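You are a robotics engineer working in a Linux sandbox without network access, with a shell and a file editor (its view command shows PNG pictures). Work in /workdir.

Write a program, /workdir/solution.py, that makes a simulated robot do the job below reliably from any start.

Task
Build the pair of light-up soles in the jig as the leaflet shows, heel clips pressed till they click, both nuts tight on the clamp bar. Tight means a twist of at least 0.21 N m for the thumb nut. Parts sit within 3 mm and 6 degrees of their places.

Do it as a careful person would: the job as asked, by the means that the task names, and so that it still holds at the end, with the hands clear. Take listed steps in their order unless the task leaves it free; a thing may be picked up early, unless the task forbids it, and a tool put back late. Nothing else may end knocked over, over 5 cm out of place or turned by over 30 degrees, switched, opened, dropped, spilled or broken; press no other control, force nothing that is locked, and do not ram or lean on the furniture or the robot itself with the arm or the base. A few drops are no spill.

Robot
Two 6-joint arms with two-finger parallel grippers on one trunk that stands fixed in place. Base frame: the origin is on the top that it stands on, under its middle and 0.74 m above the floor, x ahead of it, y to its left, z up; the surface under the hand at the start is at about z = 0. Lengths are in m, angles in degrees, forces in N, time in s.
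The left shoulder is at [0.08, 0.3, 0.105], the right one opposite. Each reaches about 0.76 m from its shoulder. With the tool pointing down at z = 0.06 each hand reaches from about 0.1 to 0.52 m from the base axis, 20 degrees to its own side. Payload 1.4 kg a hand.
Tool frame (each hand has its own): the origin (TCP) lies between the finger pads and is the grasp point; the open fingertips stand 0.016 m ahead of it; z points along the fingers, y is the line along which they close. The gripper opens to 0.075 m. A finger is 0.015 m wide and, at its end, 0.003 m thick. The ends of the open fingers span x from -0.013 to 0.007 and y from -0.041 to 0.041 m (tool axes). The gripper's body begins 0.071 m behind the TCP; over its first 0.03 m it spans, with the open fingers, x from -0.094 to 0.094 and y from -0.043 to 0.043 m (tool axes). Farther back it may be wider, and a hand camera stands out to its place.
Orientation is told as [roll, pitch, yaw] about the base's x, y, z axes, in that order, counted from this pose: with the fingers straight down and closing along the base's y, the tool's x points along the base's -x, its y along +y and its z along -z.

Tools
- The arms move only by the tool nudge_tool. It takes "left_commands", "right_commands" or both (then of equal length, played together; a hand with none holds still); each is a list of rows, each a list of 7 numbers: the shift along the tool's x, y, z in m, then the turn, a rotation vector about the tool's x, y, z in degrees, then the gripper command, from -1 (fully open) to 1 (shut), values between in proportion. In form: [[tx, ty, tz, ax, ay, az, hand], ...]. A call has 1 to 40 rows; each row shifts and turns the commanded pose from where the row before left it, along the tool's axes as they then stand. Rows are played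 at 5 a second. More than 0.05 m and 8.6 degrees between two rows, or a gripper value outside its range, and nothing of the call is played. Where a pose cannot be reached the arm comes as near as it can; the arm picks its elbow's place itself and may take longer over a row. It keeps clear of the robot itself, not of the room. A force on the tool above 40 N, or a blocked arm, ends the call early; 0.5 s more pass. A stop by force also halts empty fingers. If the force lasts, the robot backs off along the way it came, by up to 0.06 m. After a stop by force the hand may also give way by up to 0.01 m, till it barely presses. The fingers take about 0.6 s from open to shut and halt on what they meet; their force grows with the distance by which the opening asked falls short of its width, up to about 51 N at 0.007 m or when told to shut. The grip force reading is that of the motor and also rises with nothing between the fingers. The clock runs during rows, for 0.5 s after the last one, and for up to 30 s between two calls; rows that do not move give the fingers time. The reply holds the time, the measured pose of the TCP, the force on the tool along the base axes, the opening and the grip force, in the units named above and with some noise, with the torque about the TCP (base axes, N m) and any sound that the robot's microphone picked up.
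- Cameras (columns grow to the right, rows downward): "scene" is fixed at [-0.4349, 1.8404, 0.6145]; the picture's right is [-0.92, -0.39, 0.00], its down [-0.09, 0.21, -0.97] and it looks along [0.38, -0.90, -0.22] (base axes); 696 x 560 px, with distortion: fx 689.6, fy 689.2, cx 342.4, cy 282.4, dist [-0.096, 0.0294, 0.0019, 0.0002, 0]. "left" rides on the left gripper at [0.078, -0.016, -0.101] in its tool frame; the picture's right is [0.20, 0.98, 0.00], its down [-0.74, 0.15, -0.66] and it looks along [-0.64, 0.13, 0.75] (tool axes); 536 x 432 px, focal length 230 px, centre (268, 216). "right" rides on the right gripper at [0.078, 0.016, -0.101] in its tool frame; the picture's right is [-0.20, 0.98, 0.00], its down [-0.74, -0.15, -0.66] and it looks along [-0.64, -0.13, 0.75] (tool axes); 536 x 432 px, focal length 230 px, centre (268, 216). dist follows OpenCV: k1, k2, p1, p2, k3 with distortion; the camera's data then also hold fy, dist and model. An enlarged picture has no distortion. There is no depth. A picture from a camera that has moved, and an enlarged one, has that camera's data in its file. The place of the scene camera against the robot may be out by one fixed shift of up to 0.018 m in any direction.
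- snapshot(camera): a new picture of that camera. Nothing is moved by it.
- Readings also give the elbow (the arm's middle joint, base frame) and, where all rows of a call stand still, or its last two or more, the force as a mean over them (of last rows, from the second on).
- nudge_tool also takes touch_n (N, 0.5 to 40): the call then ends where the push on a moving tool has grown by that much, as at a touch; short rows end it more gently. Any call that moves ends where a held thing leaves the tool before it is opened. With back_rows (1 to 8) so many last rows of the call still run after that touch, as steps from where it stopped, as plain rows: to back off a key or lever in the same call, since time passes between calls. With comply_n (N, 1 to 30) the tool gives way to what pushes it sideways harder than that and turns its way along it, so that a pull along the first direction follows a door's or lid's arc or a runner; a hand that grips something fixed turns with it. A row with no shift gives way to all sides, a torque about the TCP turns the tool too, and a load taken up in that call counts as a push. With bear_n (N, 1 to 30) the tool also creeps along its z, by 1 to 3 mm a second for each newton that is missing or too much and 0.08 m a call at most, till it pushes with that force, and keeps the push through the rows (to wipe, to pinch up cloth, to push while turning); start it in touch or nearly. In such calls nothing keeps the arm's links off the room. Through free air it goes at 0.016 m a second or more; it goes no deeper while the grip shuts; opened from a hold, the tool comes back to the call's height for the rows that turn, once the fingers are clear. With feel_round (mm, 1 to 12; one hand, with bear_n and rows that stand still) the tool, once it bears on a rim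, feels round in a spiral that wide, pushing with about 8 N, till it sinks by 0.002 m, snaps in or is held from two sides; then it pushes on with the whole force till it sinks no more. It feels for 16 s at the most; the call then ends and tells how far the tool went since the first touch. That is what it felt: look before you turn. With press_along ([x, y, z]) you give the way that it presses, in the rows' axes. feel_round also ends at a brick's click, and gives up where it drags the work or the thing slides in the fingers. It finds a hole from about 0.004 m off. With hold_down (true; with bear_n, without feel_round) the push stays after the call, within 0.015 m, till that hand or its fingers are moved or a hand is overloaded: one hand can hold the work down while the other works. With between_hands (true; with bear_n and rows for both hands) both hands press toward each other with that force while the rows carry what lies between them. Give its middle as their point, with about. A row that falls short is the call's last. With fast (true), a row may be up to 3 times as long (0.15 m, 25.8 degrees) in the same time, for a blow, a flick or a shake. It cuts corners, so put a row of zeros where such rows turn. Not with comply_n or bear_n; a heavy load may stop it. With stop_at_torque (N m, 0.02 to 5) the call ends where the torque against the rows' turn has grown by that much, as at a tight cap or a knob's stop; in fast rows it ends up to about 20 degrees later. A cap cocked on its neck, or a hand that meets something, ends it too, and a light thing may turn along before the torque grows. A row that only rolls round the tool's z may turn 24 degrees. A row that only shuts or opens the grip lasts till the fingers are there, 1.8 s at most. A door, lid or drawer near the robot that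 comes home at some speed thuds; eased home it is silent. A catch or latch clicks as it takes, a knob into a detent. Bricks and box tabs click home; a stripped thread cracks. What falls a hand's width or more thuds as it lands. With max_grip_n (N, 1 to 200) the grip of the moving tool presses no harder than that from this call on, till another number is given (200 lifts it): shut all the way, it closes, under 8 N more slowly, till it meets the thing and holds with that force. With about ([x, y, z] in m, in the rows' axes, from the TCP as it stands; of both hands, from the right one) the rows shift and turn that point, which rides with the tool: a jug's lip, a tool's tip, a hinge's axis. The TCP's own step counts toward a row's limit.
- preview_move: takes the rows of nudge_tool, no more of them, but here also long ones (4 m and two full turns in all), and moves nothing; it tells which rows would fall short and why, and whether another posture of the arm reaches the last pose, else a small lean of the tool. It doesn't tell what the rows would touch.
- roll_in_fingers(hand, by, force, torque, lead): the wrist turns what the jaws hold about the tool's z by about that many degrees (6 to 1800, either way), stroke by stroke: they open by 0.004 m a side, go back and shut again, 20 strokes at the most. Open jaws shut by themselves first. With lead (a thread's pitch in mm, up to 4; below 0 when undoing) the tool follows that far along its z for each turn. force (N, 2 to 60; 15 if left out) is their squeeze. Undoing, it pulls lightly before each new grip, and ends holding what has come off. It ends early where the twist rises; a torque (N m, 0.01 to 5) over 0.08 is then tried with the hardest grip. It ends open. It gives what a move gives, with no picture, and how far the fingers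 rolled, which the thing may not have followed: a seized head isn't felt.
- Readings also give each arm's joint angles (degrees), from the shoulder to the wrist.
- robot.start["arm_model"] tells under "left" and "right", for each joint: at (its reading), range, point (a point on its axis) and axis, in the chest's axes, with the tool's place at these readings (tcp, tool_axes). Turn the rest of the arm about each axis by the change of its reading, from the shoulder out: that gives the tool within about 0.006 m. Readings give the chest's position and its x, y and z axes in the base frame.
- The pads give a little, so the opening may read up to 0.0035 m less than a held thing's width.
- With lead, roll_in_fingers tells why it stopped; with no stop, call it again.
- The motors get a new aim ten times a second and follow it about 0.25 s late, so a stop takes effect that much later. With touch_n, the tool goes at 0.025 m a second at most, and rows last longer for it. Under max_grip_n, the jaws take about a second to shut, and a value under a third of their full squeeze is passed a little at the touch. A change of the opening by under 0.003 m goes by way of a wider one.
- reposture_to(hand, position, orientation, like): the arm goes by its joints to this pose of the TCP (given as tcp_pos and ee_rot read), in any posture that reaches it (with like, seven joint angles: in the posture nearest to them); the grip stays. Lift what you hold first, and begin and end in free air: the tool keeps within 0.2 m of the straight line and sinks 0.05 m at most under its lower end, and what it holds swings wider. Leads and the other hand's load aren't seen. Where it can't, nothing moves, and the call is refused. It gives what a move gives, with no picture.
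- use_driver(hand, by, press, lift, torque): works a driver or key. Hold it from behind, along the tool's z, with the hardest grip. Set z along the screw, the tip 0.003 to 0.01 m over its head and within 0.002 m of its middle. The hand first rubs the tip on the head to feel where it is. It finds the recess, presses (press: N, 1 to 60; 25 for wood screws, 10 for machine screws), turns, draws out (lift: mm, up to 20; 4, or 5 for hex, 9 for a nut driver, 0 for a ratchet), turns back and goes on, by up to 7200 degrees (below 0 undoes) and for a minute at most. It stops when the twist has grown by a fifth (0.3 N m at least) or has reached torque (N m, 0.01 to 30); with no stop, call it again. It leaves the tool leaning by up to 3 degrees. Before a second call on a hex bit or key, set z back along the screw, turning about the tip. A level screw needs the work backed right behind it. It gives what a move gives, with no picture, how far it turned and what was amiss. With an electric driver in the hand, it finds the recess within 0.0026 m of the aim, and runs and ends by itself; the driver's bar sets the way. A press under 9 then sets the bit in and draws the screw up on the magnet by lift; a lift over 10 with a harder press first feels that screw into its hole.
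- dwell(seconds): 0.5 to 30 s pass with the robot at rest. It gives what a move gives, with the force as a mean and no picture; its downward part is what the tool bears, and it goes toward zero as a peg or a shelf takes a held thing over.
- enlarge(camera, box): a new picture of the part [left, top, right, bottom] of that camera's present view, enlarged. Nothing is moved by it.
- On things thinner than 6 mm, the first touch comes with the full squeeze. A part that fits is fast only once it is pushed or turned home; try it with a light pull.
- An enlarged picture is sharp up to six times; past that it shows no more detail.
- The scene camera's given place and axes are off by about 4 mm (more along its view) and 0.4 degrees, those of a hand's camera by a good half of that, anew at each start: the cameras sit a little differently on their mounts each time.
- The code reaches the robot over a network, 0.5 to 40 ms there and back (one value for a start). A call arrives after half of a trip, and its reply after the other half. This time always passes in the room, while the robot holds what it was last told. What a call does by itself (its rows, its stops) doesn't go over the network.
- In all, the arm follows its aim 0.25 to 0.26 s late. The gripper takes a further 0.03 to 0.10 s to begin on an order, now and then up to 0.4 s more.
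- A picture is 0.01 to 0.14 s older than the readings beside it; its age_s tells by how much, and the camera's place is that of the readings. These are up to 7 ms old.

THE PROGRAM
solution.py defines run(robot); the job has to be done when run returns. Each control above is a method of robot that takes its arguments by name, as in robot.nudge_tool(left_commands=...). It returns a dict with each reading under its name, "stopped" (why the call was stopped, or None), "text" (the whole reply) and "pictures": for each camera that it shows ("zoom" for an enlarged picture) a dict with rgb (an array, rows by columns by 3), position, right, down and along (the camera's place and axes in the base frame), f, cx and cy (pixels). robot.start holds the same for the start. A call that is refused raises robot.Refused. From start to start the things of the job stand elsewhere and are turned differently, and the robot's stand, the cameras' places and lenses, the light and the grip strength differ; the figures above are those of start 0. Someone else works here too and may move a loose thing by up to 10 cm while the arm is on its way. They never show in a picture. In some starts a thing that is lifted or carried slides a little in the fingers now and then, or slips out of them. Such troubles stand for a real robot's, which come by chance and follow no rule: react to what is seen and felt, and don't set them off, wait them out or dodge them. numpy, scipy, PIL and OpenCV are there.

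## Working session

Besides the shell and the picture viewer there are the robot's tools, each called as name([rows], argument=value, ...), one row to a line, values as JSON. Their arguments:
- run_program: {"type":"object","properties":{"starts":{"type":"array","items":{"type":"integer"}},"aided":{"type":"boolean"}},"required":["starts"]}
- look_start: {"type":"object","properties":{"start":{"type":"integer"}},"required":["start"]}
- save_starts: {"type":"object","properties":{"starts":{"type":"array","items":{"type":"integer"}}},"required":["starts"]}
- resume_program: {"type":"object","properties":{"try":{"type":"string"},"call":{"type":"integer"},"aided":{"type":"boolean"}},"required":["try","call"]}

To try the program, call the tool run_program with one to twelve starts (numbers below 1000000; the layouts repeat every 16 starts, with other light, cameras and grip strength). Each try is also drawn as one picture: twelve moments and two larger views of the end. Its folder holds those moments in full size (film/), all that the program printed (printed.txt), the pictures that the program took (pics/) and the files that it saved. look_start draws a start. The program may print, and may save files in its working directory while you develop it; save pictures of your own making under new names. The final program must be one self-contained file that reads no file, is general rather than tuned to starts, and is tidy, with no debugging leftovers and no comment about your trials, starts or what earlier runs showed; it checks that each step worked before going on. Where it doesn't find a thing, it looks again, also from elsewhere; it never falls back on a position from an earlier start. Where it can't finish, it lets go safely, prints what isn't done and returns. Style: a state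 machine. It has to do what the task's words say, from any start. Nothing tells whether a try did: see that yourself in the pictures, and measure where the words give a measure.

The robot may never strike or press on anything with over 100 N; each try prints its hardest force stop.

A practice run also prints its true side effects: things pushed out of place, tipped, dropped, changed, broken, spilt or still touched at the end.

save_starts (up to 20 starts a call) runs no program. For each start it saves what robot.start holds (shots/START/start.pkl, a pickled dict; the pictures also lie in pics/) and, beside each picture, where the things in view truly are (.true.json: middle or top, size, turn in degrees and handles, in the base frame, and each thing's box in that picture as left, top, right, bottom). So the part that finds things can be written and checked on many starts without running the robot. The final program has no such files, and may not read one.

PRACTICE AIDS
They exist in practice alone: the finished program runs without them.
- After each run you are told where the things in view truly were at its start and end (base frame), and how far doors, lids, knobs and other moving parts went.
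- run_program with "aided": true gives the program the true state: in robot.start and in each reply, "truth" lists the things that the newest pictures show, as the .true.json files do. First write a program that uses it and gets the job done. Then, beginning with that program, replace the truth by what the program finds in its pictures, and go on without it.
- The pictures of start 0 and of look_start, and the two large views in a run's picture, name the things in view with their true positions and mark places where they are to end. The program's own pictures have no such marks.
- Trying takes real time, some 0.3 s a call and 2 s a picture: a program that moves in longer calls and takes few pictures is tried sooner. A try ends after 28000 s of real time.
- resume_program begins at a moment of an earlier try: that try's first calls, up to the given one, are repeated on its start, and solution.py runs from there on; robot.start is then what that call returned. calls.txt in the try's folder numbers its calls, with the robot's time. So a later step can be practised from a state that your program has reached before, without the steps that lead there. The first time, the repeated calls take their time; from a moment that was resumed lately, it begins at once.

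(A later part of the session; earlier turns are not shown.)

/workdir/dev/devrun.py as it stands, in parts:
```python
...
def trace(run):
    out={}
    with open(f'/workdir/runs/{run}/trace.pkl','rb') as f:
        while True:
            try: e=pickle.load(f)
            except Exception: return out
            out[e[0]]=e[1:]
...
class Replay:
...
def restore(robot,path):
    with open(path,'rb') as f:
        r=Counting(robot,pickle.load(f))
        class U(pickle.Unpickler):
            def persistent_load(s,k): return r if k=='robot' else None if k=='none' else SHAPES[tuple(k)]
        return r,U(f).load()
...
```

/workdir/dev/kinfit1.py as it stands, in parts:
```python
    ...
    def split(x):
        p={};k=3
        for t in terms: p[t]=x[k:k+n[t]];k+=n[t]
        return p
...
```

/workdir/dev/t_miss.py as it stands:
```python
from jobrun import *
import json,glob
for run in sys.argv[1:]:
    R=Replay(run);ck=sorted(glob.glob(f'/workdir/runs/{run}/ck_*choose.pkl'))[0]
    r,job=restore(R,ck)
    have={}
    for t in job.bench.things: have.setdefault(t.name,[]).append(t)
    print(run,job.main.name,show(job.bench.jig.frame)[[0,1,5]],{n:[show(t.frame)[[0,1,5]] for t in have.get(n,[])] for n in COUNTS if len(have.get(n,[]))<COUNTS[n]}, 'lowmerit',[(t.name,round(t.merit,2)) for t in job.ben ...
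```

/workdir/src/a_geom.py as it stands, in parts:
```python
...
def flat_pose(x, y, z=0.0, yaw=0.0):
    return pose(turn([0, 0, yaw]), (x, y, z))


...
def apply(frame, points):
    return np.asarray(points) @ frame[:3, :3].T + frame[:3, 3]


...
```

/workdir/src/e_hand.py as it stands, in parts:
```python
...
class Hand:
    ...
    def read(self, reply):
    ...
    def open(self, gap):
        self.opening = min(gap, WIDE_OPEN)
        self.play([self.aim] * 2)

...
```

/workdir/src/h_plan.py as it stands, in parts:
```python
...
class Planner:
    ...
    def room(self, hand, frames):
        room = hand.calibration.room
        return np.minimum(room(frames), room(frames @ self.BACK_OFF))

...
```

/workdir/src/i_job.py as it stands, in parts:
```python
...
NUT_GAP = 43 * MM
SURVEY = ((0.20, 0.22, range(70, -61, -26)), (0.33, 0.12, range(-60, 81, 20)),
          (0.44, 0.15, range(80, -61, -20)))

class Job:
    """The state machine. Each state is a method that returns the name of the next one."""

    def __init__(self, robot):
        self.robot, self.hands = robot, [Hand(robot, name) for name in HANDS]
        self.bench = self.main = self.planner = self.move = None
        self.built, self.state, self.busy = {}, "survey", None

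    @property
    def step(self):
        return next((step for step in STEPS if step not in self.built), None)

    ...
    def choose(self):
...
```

```bash
cd /workdir; python - <<'E'
import re
p='src/i_job.py';s=open(p).read()
a=s.index('SURVEY = (');b=s.index('\n\n\nclass Job')
s=s[:a]+'''SURVEY = ((0.15, 0.11, range(75, -61, -45)), (0.23, 0.14, range(-60, 71, 26)),
          (0.33, 0.12, range(80, -61, -20)), (0.44, 0.15, range(-60, 81, 20)))'''+s[b:]
open(p,'w').write(s)
E
cat solution.py
```

```text
import sys
sys.path.insert(0,'/workdir/dev')
from jobrun import *
def run(robot):
    j=drive(robot,until=lambda j:j.state!='survey')
    import resource
    log(j.main.name,show(j.bench.jig.frame),len(j.bench.things),resource.getrusage(0).ru_maxrss//1000,'MB',time.process_time())
```

run_program(starts=[41,42,43,44,45,46,47,48,51,54])

```text
start 41: the program ran to its end; ended at 155 s after 110 calls; force stops 0; side effects: none; picture: runs/023_start41/film.png
truly, at the start (base frame, m): lilac outsole middle [0.203, -0.335, 0.006], turned 89.0 degrees; white midsole middle [0.251, 0.162, 0.012], turned -89.0 degrees; light module middle [0.486, 0.112, 0.006], turned -129.0 degrees; arch shank middle [0.409, 0.114, 0.006], turned -72.0 degrees; gel pad middle [0.218, 0.35, 0.006], turned -72.0 degrees; pink insole middle [0.267, 0.256, 0.02], turned -91.0 degrees; lilac outsole middle [0.226, 0.059, 0.006], turned -89.0 degrees; white midsole middle [0.227, -0.467, 0.012], turned -96.0 degrees; light module middle [0.376, -0.358, 0.006], turned 0.0 degrees; arch shank middle [0.392, -0.437, 0.006], turned -76.0 degrees; gel pad middle [0.319, -0.597, 0.006], turned -17.0 degrees; pink insole middle [0.184, -0.569, 0.02], turned -91.0 degrees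; clamp bar middle [0.427, -0.16, 0.006], turned 87.0 degrees; heel clip middle [0.525, 0.192, 0.01], turned 77.0 degrees; thumb nut middle [0.617, 0.058, 0.008], turned -162.0 degrees; heel clip middle [0.491, -0.469, 0.01], turned 30.0 degrees
truly, at the end (base frame, m): lilac outsole middle [0.203, -0.335, 0.006], turned 89.0 degrees; white midsole middle [0.251, 0.162, 0.012], turned -89.0 degrees; arch shank middle [0.409, 0.114, 0.006], turned -72.0 degrees; gel pad middle [0.218, 0.35, 0.006], turned -72.0 degrees; pink insole middle [0.267, 0.256, 0.02], turned -91.0 degrees; lilac outsole middle [0.226, 0.059, 0.006], turned -89.0 degrees; white midsole middle [0.227, -0.467, 0.012], turned -96.0 degrees; light module middle [0.376, -0.358, 0.006], turned 0.0 degrees; arch shank middle [0.392, -0.437, 0.006], turned -76.0 degrees; gel pad middle [0.319, -0.597, 0.006], turned -17.0 degrees; pink insole middle [0.184, -0.569, 0.02], turned -91.0 degrees; clamp bar middle [0.427, -0.16, 0.006], turned 87.0 degrees; heel clip middle [0.525, 0.192, 0.01], turned 77.0 degrees; heel clip middle [0.491, -0.469, 0.01], turned 30.0 degrees; thumb nut middle [0.506, -0.551, 0.008], turned 140.0 degrees; insole rest middle [0.184, -0.568, 0.009], turned -91.0 degrees

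start 42: the program ran to its end; ended at 158 s after 110 calls; force stops 0; side effects: none; picture: runs/023_start42/film.png
truly, at the start (base frame, m): lilac outsole middle [0.292, -0.352, 0.006], turned -90.0 degrees; white midsole middle [0.258, 0.166, 0.012], turned -94.0 degrees; light module middle [0.56, 0.125, 0.006], turned 136.0 degrees; arch shank middle [0.48, 0.091, 0.006], turned -128.0 degrees; gel pad middle [0.433, 0.345, 0.006], turned 105.0 degrees; pink insole middle [0.269, 0.302, 0.02], turned -126.0 degrees; lilac outsole middle [0.305, 0.054, 0.006], turned -93.0 degrees; white midsole middle [0.32, -0.465, 0.012], turned -90.0 degrees; light module middle [0.541, -0.555, 0.006], turned 51.0 degrees; arch shank middle [0.53, -0.406, 0.006], turned -104.0 degrees; gel pad middle [0.474, -0.575, 0.006], turned -32.0 degrees; pink insole middle [0.228, -0.593, 0.02], turned -58.0 degrees; clamp bar middle [0.49, -0.087, 0.006], turned 82.0 degrees; heel clip middle [0.419, 0.265, 0.01], turned -70.0 degrees; thumb nut middle [0.52, 0.203, 0.008], turned -178.0 degrees; heel clip middle [0.399, -0.697, 0.01], turned -35.0 degrees
truly, at the end (base frame, m): lilac outsole middle [0.292, -0.352, 0.006], turned -90.0 degrees; white midsole middle [0.258, 0.166, 0.012], turned -94.0 degrees; light module middle [0.56, 0.125, 0.006], turned 136.0 degrees; gel pad middle [0.433, 0.345, 0.006], turned 105.0 degrees; pink insole middle [0.269, 0.302, 0.02], turned -126.0 degrees; lilac outsole middle [0.305, 0.054, 0.006], turned -93.0 degrees; white midsole middle [0.32, -0.465, 0.012], turned -90.0 degrees; light module middle [0.541, -0.555, 0.006], turned 51.0 degrees; arch shank middle [0.53, -0.406, 0.006], turned -104.0 degrees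; gel pad middle [0.474, -0.575, 0.006], turned -32.0 degrees; pink insole middle [0.228, -0.593, 0.02], turned -58.0 degrees; clamp bar middle [0.49, -0.087, 0.006], turned 82.0 degrees; heel clip middle [0.419, 0.265, 0.01], turned -70.0 degrees; thumb nut middle [0.52, 0.203, 0.008], turned -178.0 degrees; heel clip middle [0.399, -0.697, 0.01], turned -35.0 degrees; thumb nut middle [0.522, -0.457, 0.008], turned 63.0 degrees

start 43: the program ran to its end; ended at 163 s after 110 calls; force stops 0; side effects: none; picture: runs/023_start43/film.png
truly, at the start (base frame, m): lilac outsole middle [0.236, 0.099, 0.006], turned -93.0 degrees; white midsole middle [0.368, 0.628, 0.012], turned -93.0 degrees; light module middle [0.492, 0.783, 0.006], turned -66.0 degrees; arch shank middle [0.487, 0.434, 0.006], turned -112.0 degrees; gel pad middle [0.18, 0.666, 0.006], turned -110.0 degrees; pink insole middle [0.317, 0.72, 0.02], turned -90.0 degrees; lilac outsole middle [0.305, 0.504, 0.006], turned -93.0 degrees; white midsole middle [0.21, -0.029, 0.012], turned -92.0 degrees; light module middle [0.391, -0.038, 0.006], turned 151.0 degrees; arch shank middle [0.408, 0.028, 0.006], turned -69.0 degrees; gel pad middle [0.536, 0.026, 0.006], turned -103.0 degrees; pink insole middle [0.305, -0.154, 0.02], turned -109.0 degrees; clamp bar middle [0.48, 0.214, 0.006], turned -89.0 degrees; heel clip middle [0.549, 0.631, 0.01], turned -13.0 degrees; thumb nut middle [0.509, 0.497, 0.008], turned 93.0 degrees; heel clip middle [0.533, -0.22, 0.01], turned 63.0 degrees
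truly, at the end (base frame, m): lilac outsole middle [0.236, 0.099, 0.006], turned -93.0 degrees; white midsole middle [0.368, 0.628, 0.012], turned -93.0 degrees; light module middle [0.492, 0.783, 0.006], turned -66.0 degrees; arch shank middle [0.487, 0.434, 0.006], turned -112.0 degrees; gel pad middle [0.18, 0.666, 0.006], turned -110.0 degrees; pink insole middle [0.317, 0.72, 0.02], turned -90.0 degrees; lilac outsole middle [0.305, 0.504, 0.006], turned -93.0 degrees; white midsole middle [0.21, -0.029, 0.012], turned -92.0 degrees; light module middle [0.391, -0.038, 0.006], turned 151.0 degrees; arch shank middle [0.408, 0.028, 0.006], turned -69.0 degrees; gel pad middle [0.536, 0.026, 0.006], turned -103.0 degrees; pink insole middle [0.305, -0.154, 0.02], turned -109.0 degrees; clamp bar middle [0.48, 0.214, 0.006], turned -89.0 degrees; heel clip middle [0.549, 0.631, 0.01], turned -13.0 degrees; thumb nut middle [0.509, 0.497, 0.008], turned 93.0 degrees; heel clip middle [0.533, -0.22, 0.01], turned 63.0 degrees

start 44: the program ran to its end; ended at 159 s after 110 calls; force stops 0; side effects: none; picture: runs/023_start44/film.png
truly, at the start (base frame, m): lilac outsole middle [0.305, -0.354, 0.006], turned -86.0 degrees; white midsole middle [0.283, 0.16, 0.012], turned -84.0 degrees; light module middle [0.47, 0.041, 0.006], turned 6.0 degrees; arch shank middle [0.432, 0.095, 0.006], turned -73.0 degrees; gel pad middle [0.461, 0.162, 0.006], turned 5.0 degrees; pink insole middle [0.327, 0.284, 0.02], turned -108.0 degrees; lilac outsole middle [0.29, 0.057, 0.006], turned -92.0 degrees; white midsole middle [0.228, -0.454, 0.012], turned -86.0 degrees; light module middle [0.508, -0.615, 0.006], turned -50.0 degrees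; arch shank middle [0.511, -0.344, 0.006], turned -57.0 degrees; gel pad middle [0.451, -0.497, 0.006], turned -129.0 degrees; pink insole middle [0.252, -0.594, 0.02], turned -102.0 degrees; clamp bar middle [0.492, -0.156, 0.006], turned -101.0 degrees; heel clip middle [0.556, 0.248, 0.01], turned 81.0 degrees; thumb nut middle [0.459, 0.325, 0.008], turned -175.0 degrees; heel clip middle [0.381, -0.617, 0.01], turned -89.0 degrees
truly, at the end (base frame, m): lilac outsole middle [0.305, -0.354, 0.006], turned -86.0 degrees; white midsole middle [0.283, 0.16, 0.012], turned -84.0 degrees; arch shank middle [0.432, 0.095, 0.006], turned -73.0 degrees; gel pad middle [0.461, 0.162, 0.006], turned 5.0 degrees; pink insole middle [0.327, 0.284, 0.02], turned -108.0 degrees; lilac outsole middle [0.29, 0.057, 0.006], turned -92.0 degrees; white midsole middle [0.228, -0.454, 0.012], turned -86.0 degrees; light module middle [0.508, -0.615, 0.006], turned -50.0 degrees; arch shank middle [0.511, -0.344, 0.006], turned -57.0 degrees; gel pad middle [0.451, -0.497, 0.006], turned -129.0 degrees; pink insole middle [0.252, -0.594, 0.02], turned -102.0 degrees; clamp bar middle [0.492, -0.156, 0.006], turned -101.0 degrees; heel clip middle [0.556, 0.248, 0.01], turned 81.0 degrees; thumb nut middle [0.459, 0.325, 0.008], turned -175.0 degrees; heel clip middle [0.381, -0.617, 0.01], turned -89.0 degrees; thumb nut middle [0.437, -0.363, 0.008], turned -13.0 degrees

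start 45: the program ran to its end; ended at 156 s after 110 calls; force stops 0; side effects: none; picture: runs/023_start45/film.png
truly, at the start (base frame, m): lilac outsole middle [0.255, -0.354, 0.006], turned -86.0 degrees; white midsole middle [0.233, 0.161, 0.012], turned -89.0 degrees; light module middle [0.434, 0.042, 0.006], turned 67.0 degrees; gel pad middle [0.385, 0.178, 0.006], turned -58.0 degrees; pink insole middle [0.247, 0.288, 0.02], turned -87.0 degrees; lilac outsole middle [0.255, 0.054, 0.006], turned -93.0 degrees; white midsole middle [0.233, -0.452, 0.012], turned -90.0 degrees; light module middle [0.485, -0.432, 0.006], turned -54.0 degrees; arch shank middle [0.428, -0.386, 0.006], turned -82.0 degrees; gel pad middle [0.353, -0.609, 0.006], turned -77.0 degrees; pink insole middle [0.16, -0.559, 0.02], turned -87.0 degrees; clamp bar middle [0.421, -0.217, 0.006], turned -92.0 degrees; heel clip middle [0.396, 0.318, 0.01], turned -121.0 degrees; thumb nut middle [0.468, 0.128, 0.008], turned -142.0 degrees; heel clip middle [0.49, -0.594, 0.01], turned 44.0 degrees; thumb nut middle [0.417, -0.456, 0.008], turned -45.0 degrees
truly, at the end (base frame, m): lilac outsole middle [0.255, -0.354, 0.006], turned -86.0 degrees; white midsole middle [0.233, 0.161, 0.012], turned -89.0 degrees; gel pad middle [0.385, 0.178, 0.006], turned -58.0 degrees; pink insole middle [0.247, 0.288, 0.02], turned -87.0 degrees; lilac outsole middle [0.255, 0.054, 0.006], turned -93.0 degrees; white midsole middle [0.233, -0.452, 0.012], turned -90.0 degrees; light module middle [0.485, -0.432, 0.006], turned -54.0 degrees; arch shank middle [0.428, -0.386, 0.006], turned -82.0 degrees; gel pad middle [0.353, -0.609, 0.006], turned -77.0 degrees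; pink insole middle [0.16, -0.559, 0.02], turned -87.0 degrees; clamp bar middle [0.421, -0.217, 0.006], turned -92.0 degrees; heel clip middle [0.396, 0.318, 0.01], turned -121.0 degrees; heel clip middle [0.49, -0.594, 0.01], turned 44.0 degrees; thumb nut middle [0.417, -0.456, 0.008], turned -45.0 degrees; insole rest middle [0.16, -0.559, 0.009], turned -87.0 degrees; insole rest middle [0.247, 0.287, 0.009], turned -87.0 degrees

start 46: the program ran to its end; ended at 160 s after 110 calls; force stops 0; side effects: none; picture: runs/023_start46/film.png
truly, at the start (base frame, m): lilac outsole middle [0.255, -0.354, 0.006], turned -86.0 degrees; white midsole middle [0.529, 0.162, 0.012], turned 0.0 degrees; light module middle [0.423, 0.155, 0.006], turned -120.0 degrees; arch shank middle [0.428, 0.102, 0.006], turned -108.0 degrees; gel pad middle [0.4, 0.228, 0.006], turned 22.0 degrees; pink insole middle [0.224, 0.268, 0.02], turned -66.0 degrees; lilac outsole middle [0.273, 0.105, 0.006], turned 132.0 degrees; white midsole middle [0.254, -0.459, 0.012], turned -95.0 degrees; light module middle [0.478, -0.421, 0.006], turned -57.0 degrees; arch shank middle [0.419, -0.43, 0.006], turned -79.0 degrees; gel pad middle [0.406, -0.347, 0.006], turned -6.0 degrees; pink insole middle [0.249, -0.575, 0.02], turned -108.0 degrees; clamp bar middle [0.428, -0.136, 0.006], turned -87.0 degrees; heel clip middle [0.441, 0.295, 0.01], turned 8.0 degrees; thumb nut middle [0.405, 0.045, 0.008], turned 158.0 degrees; heel clip middle [0.468, -0.561, 0.01], turned -103.0 degrees
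truly, at the end (base frame, m): lilac outsole middle [0.255, -0.354, 0.006], turned -86.0 degrees; white midsole middle [0.529, 0.162, 0.012], turned 0.0 degrees; light module middle [0.423, 0.155, 0.006], turned -120.0 degrees; arch shank middle [0.428, 0.102, 0.006], turned -108.0 degrees; gel pad middle [0.4, 0.228, 0.006], turned 22.0 degrees; pink insole middle [0.224, 0.268, 0.02], turned -66.0 degrees; lilac outsole middle [0.273, 0.105, 0.006], turned 132.0 degrees; white midsole middle [0.254, -0.459, 0.012], turned -95.0 degrees; light module middle [0.478, -0.421, 0.006], turned -57.0 degrees; arch shank middle [0.419, -0.43, 0.006], turned -79.0 degrees; gel pad middle [0.406, -0.347, 0.006], turned -6.0 degrees; pink insole middle [0.249, -0.575, 0.02], turned -108.0 degrees; clamp bar middle [0.428, -0.136, 0.006], turned -87.0 degrees; heel clip middle [0.441, 0.295, 0.01], turned 8.0 degrees; thumb nut middle [0.405, 0.045, 0.008], turned 158.0 degrees; heel clip middle [0.468, -0.561, 0.01], turned -103.0 degrees

start 47: the program ran to its end; ended at 161 s after 110 calls; force stops 0; side effects: none; picture: runs/023_start47/film.png
truly, at the start (base frame, m): lilac outsole middle [0.255, -0.354, 0.006], turned -86.0 degrees; white midsole middle [0.194, 0.171, 0.012], turned -95.0 degrees; light module middle [0.332, 0.219, 0.006], turned -146.0 degrees; arch shank middle [0.38, 0.1, 0.006], turned -66.0 degrees; gel pad middle [0.421, 0.166, 0.006], turned -107.0 degrees; pink insole middle [0.199, 0.272, 0.02], turned -89.0 degrees; lilac outsole middle [0.255, 0.054, 0.006], turned -93.0 degrees; white midsole middle [0.25, -0.457, 0.012], turned -88.0 degrees; light module middle [0.383, -0.347, 0.006], turned -94.0 degrees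; arch shank middle [0.405, -0.459, 0.006], turned -103.0 degrees; gel pad middle [0.402, -0.536, 0.006], turned 152.0 degrees; pink insole middle [0.255, -0.556, 0.02], turned -90.0 degrees; clamp bar middle [0.449, -0.179, 0.006], turned -83.0 degrees; heel clip middle [0.389, 0.391, 0.01], turned 13.0 degrees; thumb nut middle [0.527, 0.3, 0.008], turned -91.0 degrees; heel clip middle [0.517, -0.476, 0.01], turned 89.0 degrees
truly, at the end (base frame, m): lilac outsole middle [0.255, -0.354, 0.006], turned -86.0 degrees; white midsole middle [0.194, 0.171, 0.012], turned -95.0 degrees; light module middle [0.332, 0.219, 0.006], turned -146.0 degrees; arch shank middle [0.38, 0.1, 0.006], turned -66.0 degrees; gel pad middle [0.421, 0.166, 0.006], turned -107.0 degrees; pink insole middle [0.199, 0.272, 0.02], turned -89.0 degrees; lilac outsole middle [0.255, 0.054, 0.006], turned -93.0 degrees; white midsole middle [0.25, -0.457, 0.012], turned -88.0 degrees; light module middle [0.383, -0.347, 0.006], turned -94.0 degrees; arch shank middle [0.405, -0.459, 0.006], turned -103.0 degrees; gel pad middle [0.402, -0.536, 0.006], turned 152.0 degrees; pink insole middle [0.255, -0.556, 0.02], turned -90.0 degrees; clamp bar middle [0.449, -0.179, 0.006], turned -83.0 degrees; heel clip middle [0.389, 0.391, 0.01], turned 13.0 degrees; heel clip middle [0.517, -0.476, 0.01], turned 89.0 degrees; thumb nut middle [0.256, -0.632, 0.008], turned -84.0 degrees

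start 48: the program ran to its end; ended at 157 s after 110 calls; force stops 0; side effects: none; picture: runs/023_start48/film.png
truly, at the start (base frame, m): lilac outsole middle [0.305, -0.354, 0.006], turned -86.0 degrees; white midsole middle [0.184, 0.166, 0.012], turned -92.0 degrees; light module middle [0.473, 0.02, 0.006], turned -175.0 degrees; arch shank middle [0.345, 0.146, 0.006], turned -118.0 degrees; gel pad middle [0.519, 0.146, 0.006], turned 153.0 degrees; pink insole middle [0.256, 0.271, 0.02], turned -98.0 degrees; lilac outsole middle [0.305, 0.054, 0.006], turned -93.0 degrees; white midsole middle [0.244, -0.461, 0.012], turned -93.0 degrees; light module middle [0.423, -0.654, 0.006], turned 19.0 degrees; arch shank middle [0.455, -0.421, 0.006], turned -66.0 degrees; gel pad middle [0.478, -0.483, 0.006], turned 105.0 degrees; pink insole middle [0.289, -0.556, 0.02], turned -90.0 degrees; clamp bar middle [0.476, -0.164, 0.006], turned -88.0 degrees; thumb nut middle [0.395, 0.238, 0.008], turned -64.0 degrees; heel clip middle [0.376, -0.463, 0.01], turned 93.0 degrees; thumb nut middle [0.474, -0.34, 0.008], turned -61.0 degrees
truly, at the end (base frame, m): lilac outsole middle [0.305, -0.354, 0.006], turned -86.0 degrees; white midsole middle [0.184, 0.166, 0.012], turned -92.0 degrees; light module middle [0.473, 0.02, 0.006], turned -175.0 degrees; gel pad middle [0.519, 0.146, 0.006], turned 153.0 degrees; pink insole middle [0.256, 0.271, 0.02], turned -98.0 degrees; lilac outsole middle [0.305, 0.054, 0.006], turned -93.0 degrees; white midsole middle [0.244, -0.461, 0.012], turned -93.0 degrees; light module middle [0.423, -0.654, 0.006], turned 19.0 degrees; arch shank middle [0.455, -0.421, 0.006], turned -66.0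 degrees; gel pad middle [0.478, -0.483, 0.006], turned 105.0 degrees; pink insole middle [0.289, -0.556, 0.02], turned -90.0 degrees; clamp bar middle [0.476, -0.164, 0.006], turned -88.0 degrees; heel clip middle [0.617, 0.19, 0.01], turned -173.0 degrees; thumb nut middle [0.395, 0.238, 0.008], turned -64.0 degrees; heel clip middle [0.376, -0.463, 0.01], turned 93.0 degrees; thumb nut middle [0.474, -0.34, 0.008], turned -61.0 degrees

start 51: the program ran to its end; ended at 157 s after 110 calls; force stops 0; side effects: none; picture: runs/023_start51/film.png
truly, at the start (base frame, m): lilac outsole middle [0.255, -0.354, 0.006], turned -86.0 degrees; white midsole middle [0.191, 0.156, 0.012], turned -97.0 degrees; light module middle [0.458, 0.151, 0.006], turned -146.0 degrees; arch shank middle [0.337, 0.134, 0.006], turned -74.0 degrees; gel pad middle [0.569, 0.188, 0.006], turned 30.0 degrees; pink insole middle [0.225, 0.3, 0.02], turned -122.0 degrees; lilac outsole middle [0.231, 0.055, 0.006], turned -93.0 degrees; white midsole middle [0.222, -0.456, 0.012], turned -86.0 degrees; light module middle [0.454, -0.388, 0.006], turned 79.0 degrees; arch shank middle [0.355, -0.428, 0.006], turned -76.0 degrees; gel pad middle [0.45, -0.622, 0.006], turned 121.0 degrees; pink insole middle [0.206, -0.579, 0.02], turned -75.0 degrees; clamp bar middle [0.45, -0.196, 0.006], turned -103.0 degrees; heel clip middle [0.377, 0.223, 0.01], turned 6.0 degrees; thumb nut middle [0.422, 0.345, 0.008], turned 110.0 degrees; heel clip middle [0.353, -0.613, 0.01], turned -101.0 degrees
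truly, at the end (base frame, m): lilac outsole middle [0.255, -0.354, 0.006], turned -86.0 degrees; white midsole middle [0.191, 0.156, 0.012], turned -97.0 degrees; gel pad middle [0.569, 0.188, 0.006], turned 30.0 degrees; pink insole middle [0.225, 0.3, 0.02], turned -122.0 degrees; lilac outsole middle [0.231, 0.055, 0.006], turned -93.0 degrees; white midsole middle [0.222, -0.456, 0.012], turned -86.0 degrees; light module middle [0.454, -0.388, 0.006], turned 79.0 degrees; arch shank middle [0.355, -0.428, 0.006], turned -76.0 degrees; gel pad middle [0.45, -0.622, 0.006], turned 121.0 degrees; pink insole middle [0.206, -0.579, 0.02], turned -75.0 degrees; clamp bar middle [0.45, -0.196, 0.006], turned -103.0 degrees; heel clip middle [0.353, -0.613, 0.01], turned -101.0 degrees; thumb nut middle [0.414, -0.47, 0.008], turned 59.0 degrees; insole rest middle [0.206, -0.578, 0.009], turned -75.0 degrees; insole rest middle [0.225, 0.3, 0.009], turned -122.0 degrees

start 54: the program ran to its end; ended at 160 s after 110 calls; force stops 0; side effects: none; picture: runs/023_start54/film.png
truly, at the start (base frame, m): lilac outsole middle [0.215, 0.045, 0.006], turned -90.0 degrees; white midsole middle [0.24, 0.543, 0.012], turned 86.0 degrees; light module middle [0.565, 0.498, 0.006], turned 148.0 degrees; arch shank middle [0.368, 0.502, 0.006], turned -54.0 degrees; gel pad middle [0.231, 0.77, 0.006], turned 17.0 degrees; pink insole middle [0.267, 0.658, 0.02], turned -89.0 degrees; lilac outsole middle [0.15, 0.433, 0.006], turned 81.0 degrees; white midsole middle [0.17, -0.046, 0.012], turned -91.0 degrees; light module middle [0.447, -0.067, 0.006], turned 89.0 degrees; arch shank middle [0.368, 0.028, 0.006], turned -64.0 degrees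; gel pad middle [0.373, -0.234, 0.006], turned 9.0 degrees; pink insole middle [0.248, -0.201, 0.02], turned -87.0 degrees; clamp bar middle [0.438, 0.269, 0.006], turned -89.0 degrees; heel clip middle [0.506, 0.672, 0.01], turned -73.0 degrees; thumb nut middle [0.441, 0.455, 0.008], turned 45.0 degrees; heel clip middle [0.46, -0.2, 0.01], turned -152.0 degrees
truly, at the end (base frame, m): lilac outsole middle [0.215, 0.045, 0.006], turned -90.0 degrees; white midsole middle [0.24, 0.543, 0.012], turned 86.0 degrees; light module middle [0.565, 0.498, 0.006], turned 148.0 degrees; arch shank middle [0.368, 0.502, 0.006], turned -54.0 degrees; gel pad middle [0.231, 0.77, 0.006], turned 17.0 degrees; pink insole middle [0.267, 0.658, 0.02], turned -89.0 degrees; lilac outsole middle [0.15, 0.433, 0.006], turned 81.0 degrees; white midsole middle [0.17, -0.046, 0.012], turned -91.0 degrees; light module middle [0.447, -0.067, 0.006], turned 89.0 degrees; arch shank middle [0.368, 0.028, 0.006], turned -64.0 degrees; gel pad middle [0.373, -0.234, 0.006], turned 9.0 degrees; pink insole middle [0.248, -0.201, 0.02], turned -87.0 degrees; clamp bar middle [0.438, 0.269, 0.006], turned -89.0 degrees; heel clip middle [0.506, 0.672, 0.01], turned -73.0 degrees; thumb nut middle [0.441, 0.455, 0.008], turned 45.0 degrees; heel clip middle [0.46, -0.2, 0.01], turned -152.0 degrees
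```

```bash
cd /workdir; python dev/t_miss.py 023_start{41,42,43,44,45,46,47,48,51,54} | sed 's/np.float64//g'; cat > dev/t_reach.py <<'E'
from jobrun import *
import glob
for run in sys.argv[1:]:
    R=Replay.__new__(Replay);R.start=None
    ck=sorted(glob.glob(f'/workdir/runs/{run}/ck_*choose.pkl'))[0]
    r,job=restore(R,ck);h=job.main;J=job.bench.jig.frame;s=run[4:]+' '+h.name[0]
    for side in (1,-1):
        c=apply(J,np.array([STUD[0],side*STUD[1],0])*MM);f=np.arctan2(*(c-h.foot)[1::-1]);s+=f' | r={np.linalg.norm((c-h.foot)[:2]):.3f}'
        for z in (BAR_TOP+8,BAR_TOP+17+5.5):
            y=np.arange(-130,131,5)*DEG;room=h.calibration.room(np.array([flat_pose(*c[:2],z*MM,f+a) for a in y]))/DEG
            ok=y[room>1.5]/DEG;ok0=y[room>0]/DEG
            s+=f' z{z:.0f} room0 {room[26]:.1f} '+(f'[{ok.min():.0f},{ok.max():.0f}]' if len(ok) else '[]')+(f'[{ok0.min():.0f},{ok0.max():.0f}]' if len(ok0) else '[]')
    print(s,'j4off',(h.calibration.values[3]/DEG).round(1))
E
python dev/t_reach.py 022_start{33,34,35,36,37,38,39,40} 023_start{41,42,43,44,45,46,47,48,51,54}
```

```text
023_start41 right [ 279.26 -151.8    -0.39] {} lowmerit [('arch shank', (0.79)), ('heel clip', (0.82))] notlevel []
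023_start42 right [ 322.59 -148.22    0.15] {} lowmerit [('insole', (0.8)), ('light module', (0.81))] notlevel []
023_start43 left [319.95 299.06   0.14] {} lowmerit [('insole', (0.8)), ('arch shank', (0.83)), ('light module', (0.75))] notlevel []
023_start44 right [ 311.98 -141.9     0.58] {} lowmerit [('thumb nut', (0.84)), ('arch shank', (0.84))] notlevel []
023_start45 right [ 282.24 -150.48    0.24] {} lowmerit [] notlevel []
023_start46 right [ 271.75 -153.94    0.13] {} lowmerit [] notlevel []
023_start47 right [ 298.83 -152.06   -0.39] {} lowmerit [('heel clip', (0.79))] notlevel []
023_start48 right [ 344.1  -149.92    0.27] {} lowmerit [('insole', (0.76)), ('light module', (0.8))] notlevel []
023_start51 right [ 268.9  -151.17   -0.26] {} lowmerit [('arch shank', (0.71))] notlevel []
023_start54 left [293.03 245.54  -0.37] {} lowmerit [('insole', (0.78)), ('arch shank', (0.75)), ('light module', (0.74))] notlevel []
start33 l | r=0.262 z60 room0 22.8 [-120,120][-125,120] z75 room0 19.6 [-120,120][-125,120] | r=0.304 z60 room0 20.6 [-120,120][-120,120] z75 room0 17.5 [-120,120][-120,120] j4off -0.2
start34 l | r=0.270 z60 room0 19.7 [-120,120][-120,125] z75 room0 16.5 [-120,120][-120,125] | r=0.315 z60 room0 17.0 [-115,120][-120,125] z75 room0 13.8 [-115,120][-120,125] j4off -2.6
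start35 r | r=0.364 z60 room0 14.8 [-120,120][-120,120] z75 room0 11.5 [-120,120][-120,120] | r=0.242 z60 room0 23.3 [-120,125][-125,125] z75 room0 20.0 [-120,125][-125,125] j4off 2.8
start36 r | r=0.379 z60 room0 10.6 [-120,115][-120,120] z75 room0 7.3 [-120,115][-120,120] | r=0.263 z60 room0 20.8 [-120,120][-125,120] z75 room0 17.5 [-120,120][-125,120] j4off -2.2
start37 l | r=0.276 z60 room0 19.4 [-120,120][-125,120] z75 room0 16.1 [-120,120][-125,120] | r=0.315 z60 room0 17.0 [-120,120][-120,120] z75 room0 13.8 [-120,120][-120,120] j4off -3.3
start38 l | r=0.278 z60 room0 18.3 [-120,120][-125,120] z75 room0 15.0 [-120,120][-125,120] | r=0.320 z60 room0 15.5 [-120,120][-120,120] z75 room0 12.3 [-120,120][-120,120] j4off -4.0
start39 r | r=0.372 z60 room0 14.6 [-120,115][-120,120] z75 room0 11.4 [-120,115][-120,120] | r=0.255 z60 room0 23.6 [-120,120][-125,120] z75 room0 20.4 [-120,120][-125,120] j4off 0.6
start40 r | r=0.371 z60 room0 13.3 [-120,120][-120,120] z75 room0 10.0 [-120,120][-120,120] | r=0.257 z60 room0 22.4 [-120,120][-120,125] z75 room0 19.2 [-120,120][-120,125] j4off -0.5
start41 r | r=0.371 z60 room0 13.5 [-120,120][-120,120] z75 room0 10.2 [-120,120][-120,120] | r=0.255 z60 room0 22.7 [-120,120][-125,120] z75 room0 19.4 [-120,120][-125,120] j4off -0.1
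start42 r | r=0.404 z60 room0 8.5 [-120,115][-120,115] z75 room0 4.9 [-120,115][-120,115] | r=0.299 z60 room0 21.5 [-120,115][-125,120] z75 room0 18.3 [-120,115][-125,120] j4off 1.5
start43 l | r=0.319 z60 room0 19.6 [-120,120][-120,120] z75 room0 16.5 [-120,120][-120,120] | r=0.320 z60 room0 19.5 [-120,120][-120,125] z75 room0 16.4 [-120,120][-120,125] j4off 0.9
start44 r | r=0.400 z60 room0 8.8 [-120,115][-120,115] z75 room0 5.3 [-120,115][-120,115] | r=0.290 z60 room0 21.5 [-120,115][-125,120] z75 room0 18.3 [-120,115][-125,120] j4off 3.3
start45 r | r=0.374 z60 room0 11.7 [-115,120][-115,120] z75 room0 8.5 [-115,120][-115,120] | r=0.259 z60 room0 21.3 [-120,125][-120,125] z75 room0 18.0 [-120,125][-120,125] j4off -0.9
start46 r | r=0.364 z60 room0 14.7 [-115,120][-120,120] z75 room0 11.5 [-115,120][-120,120] | r=0.248 z60 room0 23.3 [-120,120][-120,125] z75 room0 20.0 [-120,120][-120,125] j4off 1.1
start47 r | r=0.385 z60 room0 7.4 [-120,120][-120,120] z75 room0 4.0 [-120,120][-120,120] | r=0.274 z60 room0 18.0 [-120,120][-120,125] z75 room0 14.8 [-120,120][-120,125] j4off -3.9
start48 r | r=0.419 z60 room0 0.9 [-115,120][-120,120] z75 room0 -3.0 [-115,120][-120,120] | r=0.321 z60 room0 15.6 [-120,120][-120,120] z75 room0 12.5 [-120,120][-120,120] j4off -3.9
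start51 r | r=0.365 z60 room0 14.8 [-120,120][-120,120] z75 room0 11.5 [-120,120][-120,120] | r=0.245 z60 room0 23.2 [-120,120][-125,125] z75 room0 19.9 [-120,120][-125,125] j4off 2.7
start54 l | r=0.277 z60 room0 18.6 [-120,120][-125,120] z75 room0 15.4 [-120,120][-125,120] | r=0.320 z60 room0 15.8 [-120,120][-120,120] z75 room0 12.6 [-120,120][-120,120] j4off -2.9
```

```bash
cd /workdir; cat > dev/t_x.py <<'E'
from jobrun import *
import collections
C=collections.Counter()
for run in sys.argv[1:]:
    try: tr=trace(run)
    except Exception as e: print(run,e);continue
    for n,(k,kw,r) in tr.items():
        if 'heard' in r['text']:
            print(run,n,[l for l in r['text'].split('\n') if 'heard' in l],{k:v for k,v in r.items() if 'hear' in k or 'sound' in k})
        if r.get('stopped'): C[r['stopped'][:100]]+=1
print(C,list(r))
E
python dev/t_x.py 01{6,7,8,9}_start0 02{0,1}_start0; grep -c . runs/021_start0/log.txt; grep -n "T " runs/021_start0/log.txt | cut -c1-220 | sed -n '1,200p' | awk 'NR%6==0' | tail -22
```

```text
018_start0 245 ['heard: snap'] {'heard': 'snap'}
Counter() ['stopped', 'text', 'time_s', 'left_tcp_pos', 'left_ee_rot', 'left_ft_force', 'left_torque', 'left_finger_gap', 'left_grip_force', 'left_joint angles', 'left_elbow', 'right_tcp_pos', 'right_ee_rot', 'right_ft_force', 'right_torque', 'right_finger_gap', 'right_grip_force', 'right_joint angles', 'right_elbow', "right joints allow a turn about the tool's z of", 'chest position', 'chest axes', 'pictures']
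131
18:   [382] r {'fast': True} at [376.26 -26.1   59.26   0.26   0.52 160.27] F [3.1 3.4 0.6] T -0.05 gap 42.6 
26:   [390] r {'fast': True} at [376.78 -26.85  60.46   0.39   0.77 159.47] F [0.  1.1 0.4] T -0.05 gap 42.8 
34:   [398] r {'fast': True} at [374.74 -27.    59.32   0.5    0.45 159.28] F [1.8 2.5 0.8] T -0.03 gap 42.8 
42:   [408] r {'fast': True} at [376.84 -27.82  59.97   0.33   0.34 159.07] F [-0.4 -0.5 -0.1] T 0.0 gap 42.8 
50:   [416] r {'fast': True} at [375.91 -27.05  59.51   0.42   0.03 158.99] F [1.8 1.4 0.4] T 0.03 gap 42.8 
58:   [424] r {'fast': True} at [375.48 -28.05  59.48   0.55   0.57 158.88] F [-1.  -0.2  0.4] T -0.04 gap 42.6 
66:   [434] r {'fast': True} at [375.99 -27.5   60.73   0.49   0.45 159.18] F [1.  1.9 0.2] T -0.03 gap 43.0 
74:   [442] r {'fast': True} at [376.62 -27.7   60.17   0.44   0.32 159.28] F [-1.1 -0.9 -1.3] T -0.04 gap 42.9 
82:   [451] r {'fast': True} at [376.91 -27.43  59.42   0.5    0.44 158.98] F [ 2.1  1.5 -0.3] T -0.04 gap 42.7 
90:   [459] r {'fast': True} at [375.88 -26.68  59.75   0.46   0.32 159.28] F [ 1.6  1.6 -0.3] T -0.02 gap 42.9 
98:   [467] r {'fast': True} at [376.62 -28.23  60.04   0.49   0.45 159.08] F [-1.2 -2.1 -0.4] T -0.01 gap 42.6 
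106:   [477] r {'fast': True} at [375.87 -26.76  58.49   0.25   0.65 159.36] F [3.1 1.9 1. ] T -0.02 gap 42.5 
```

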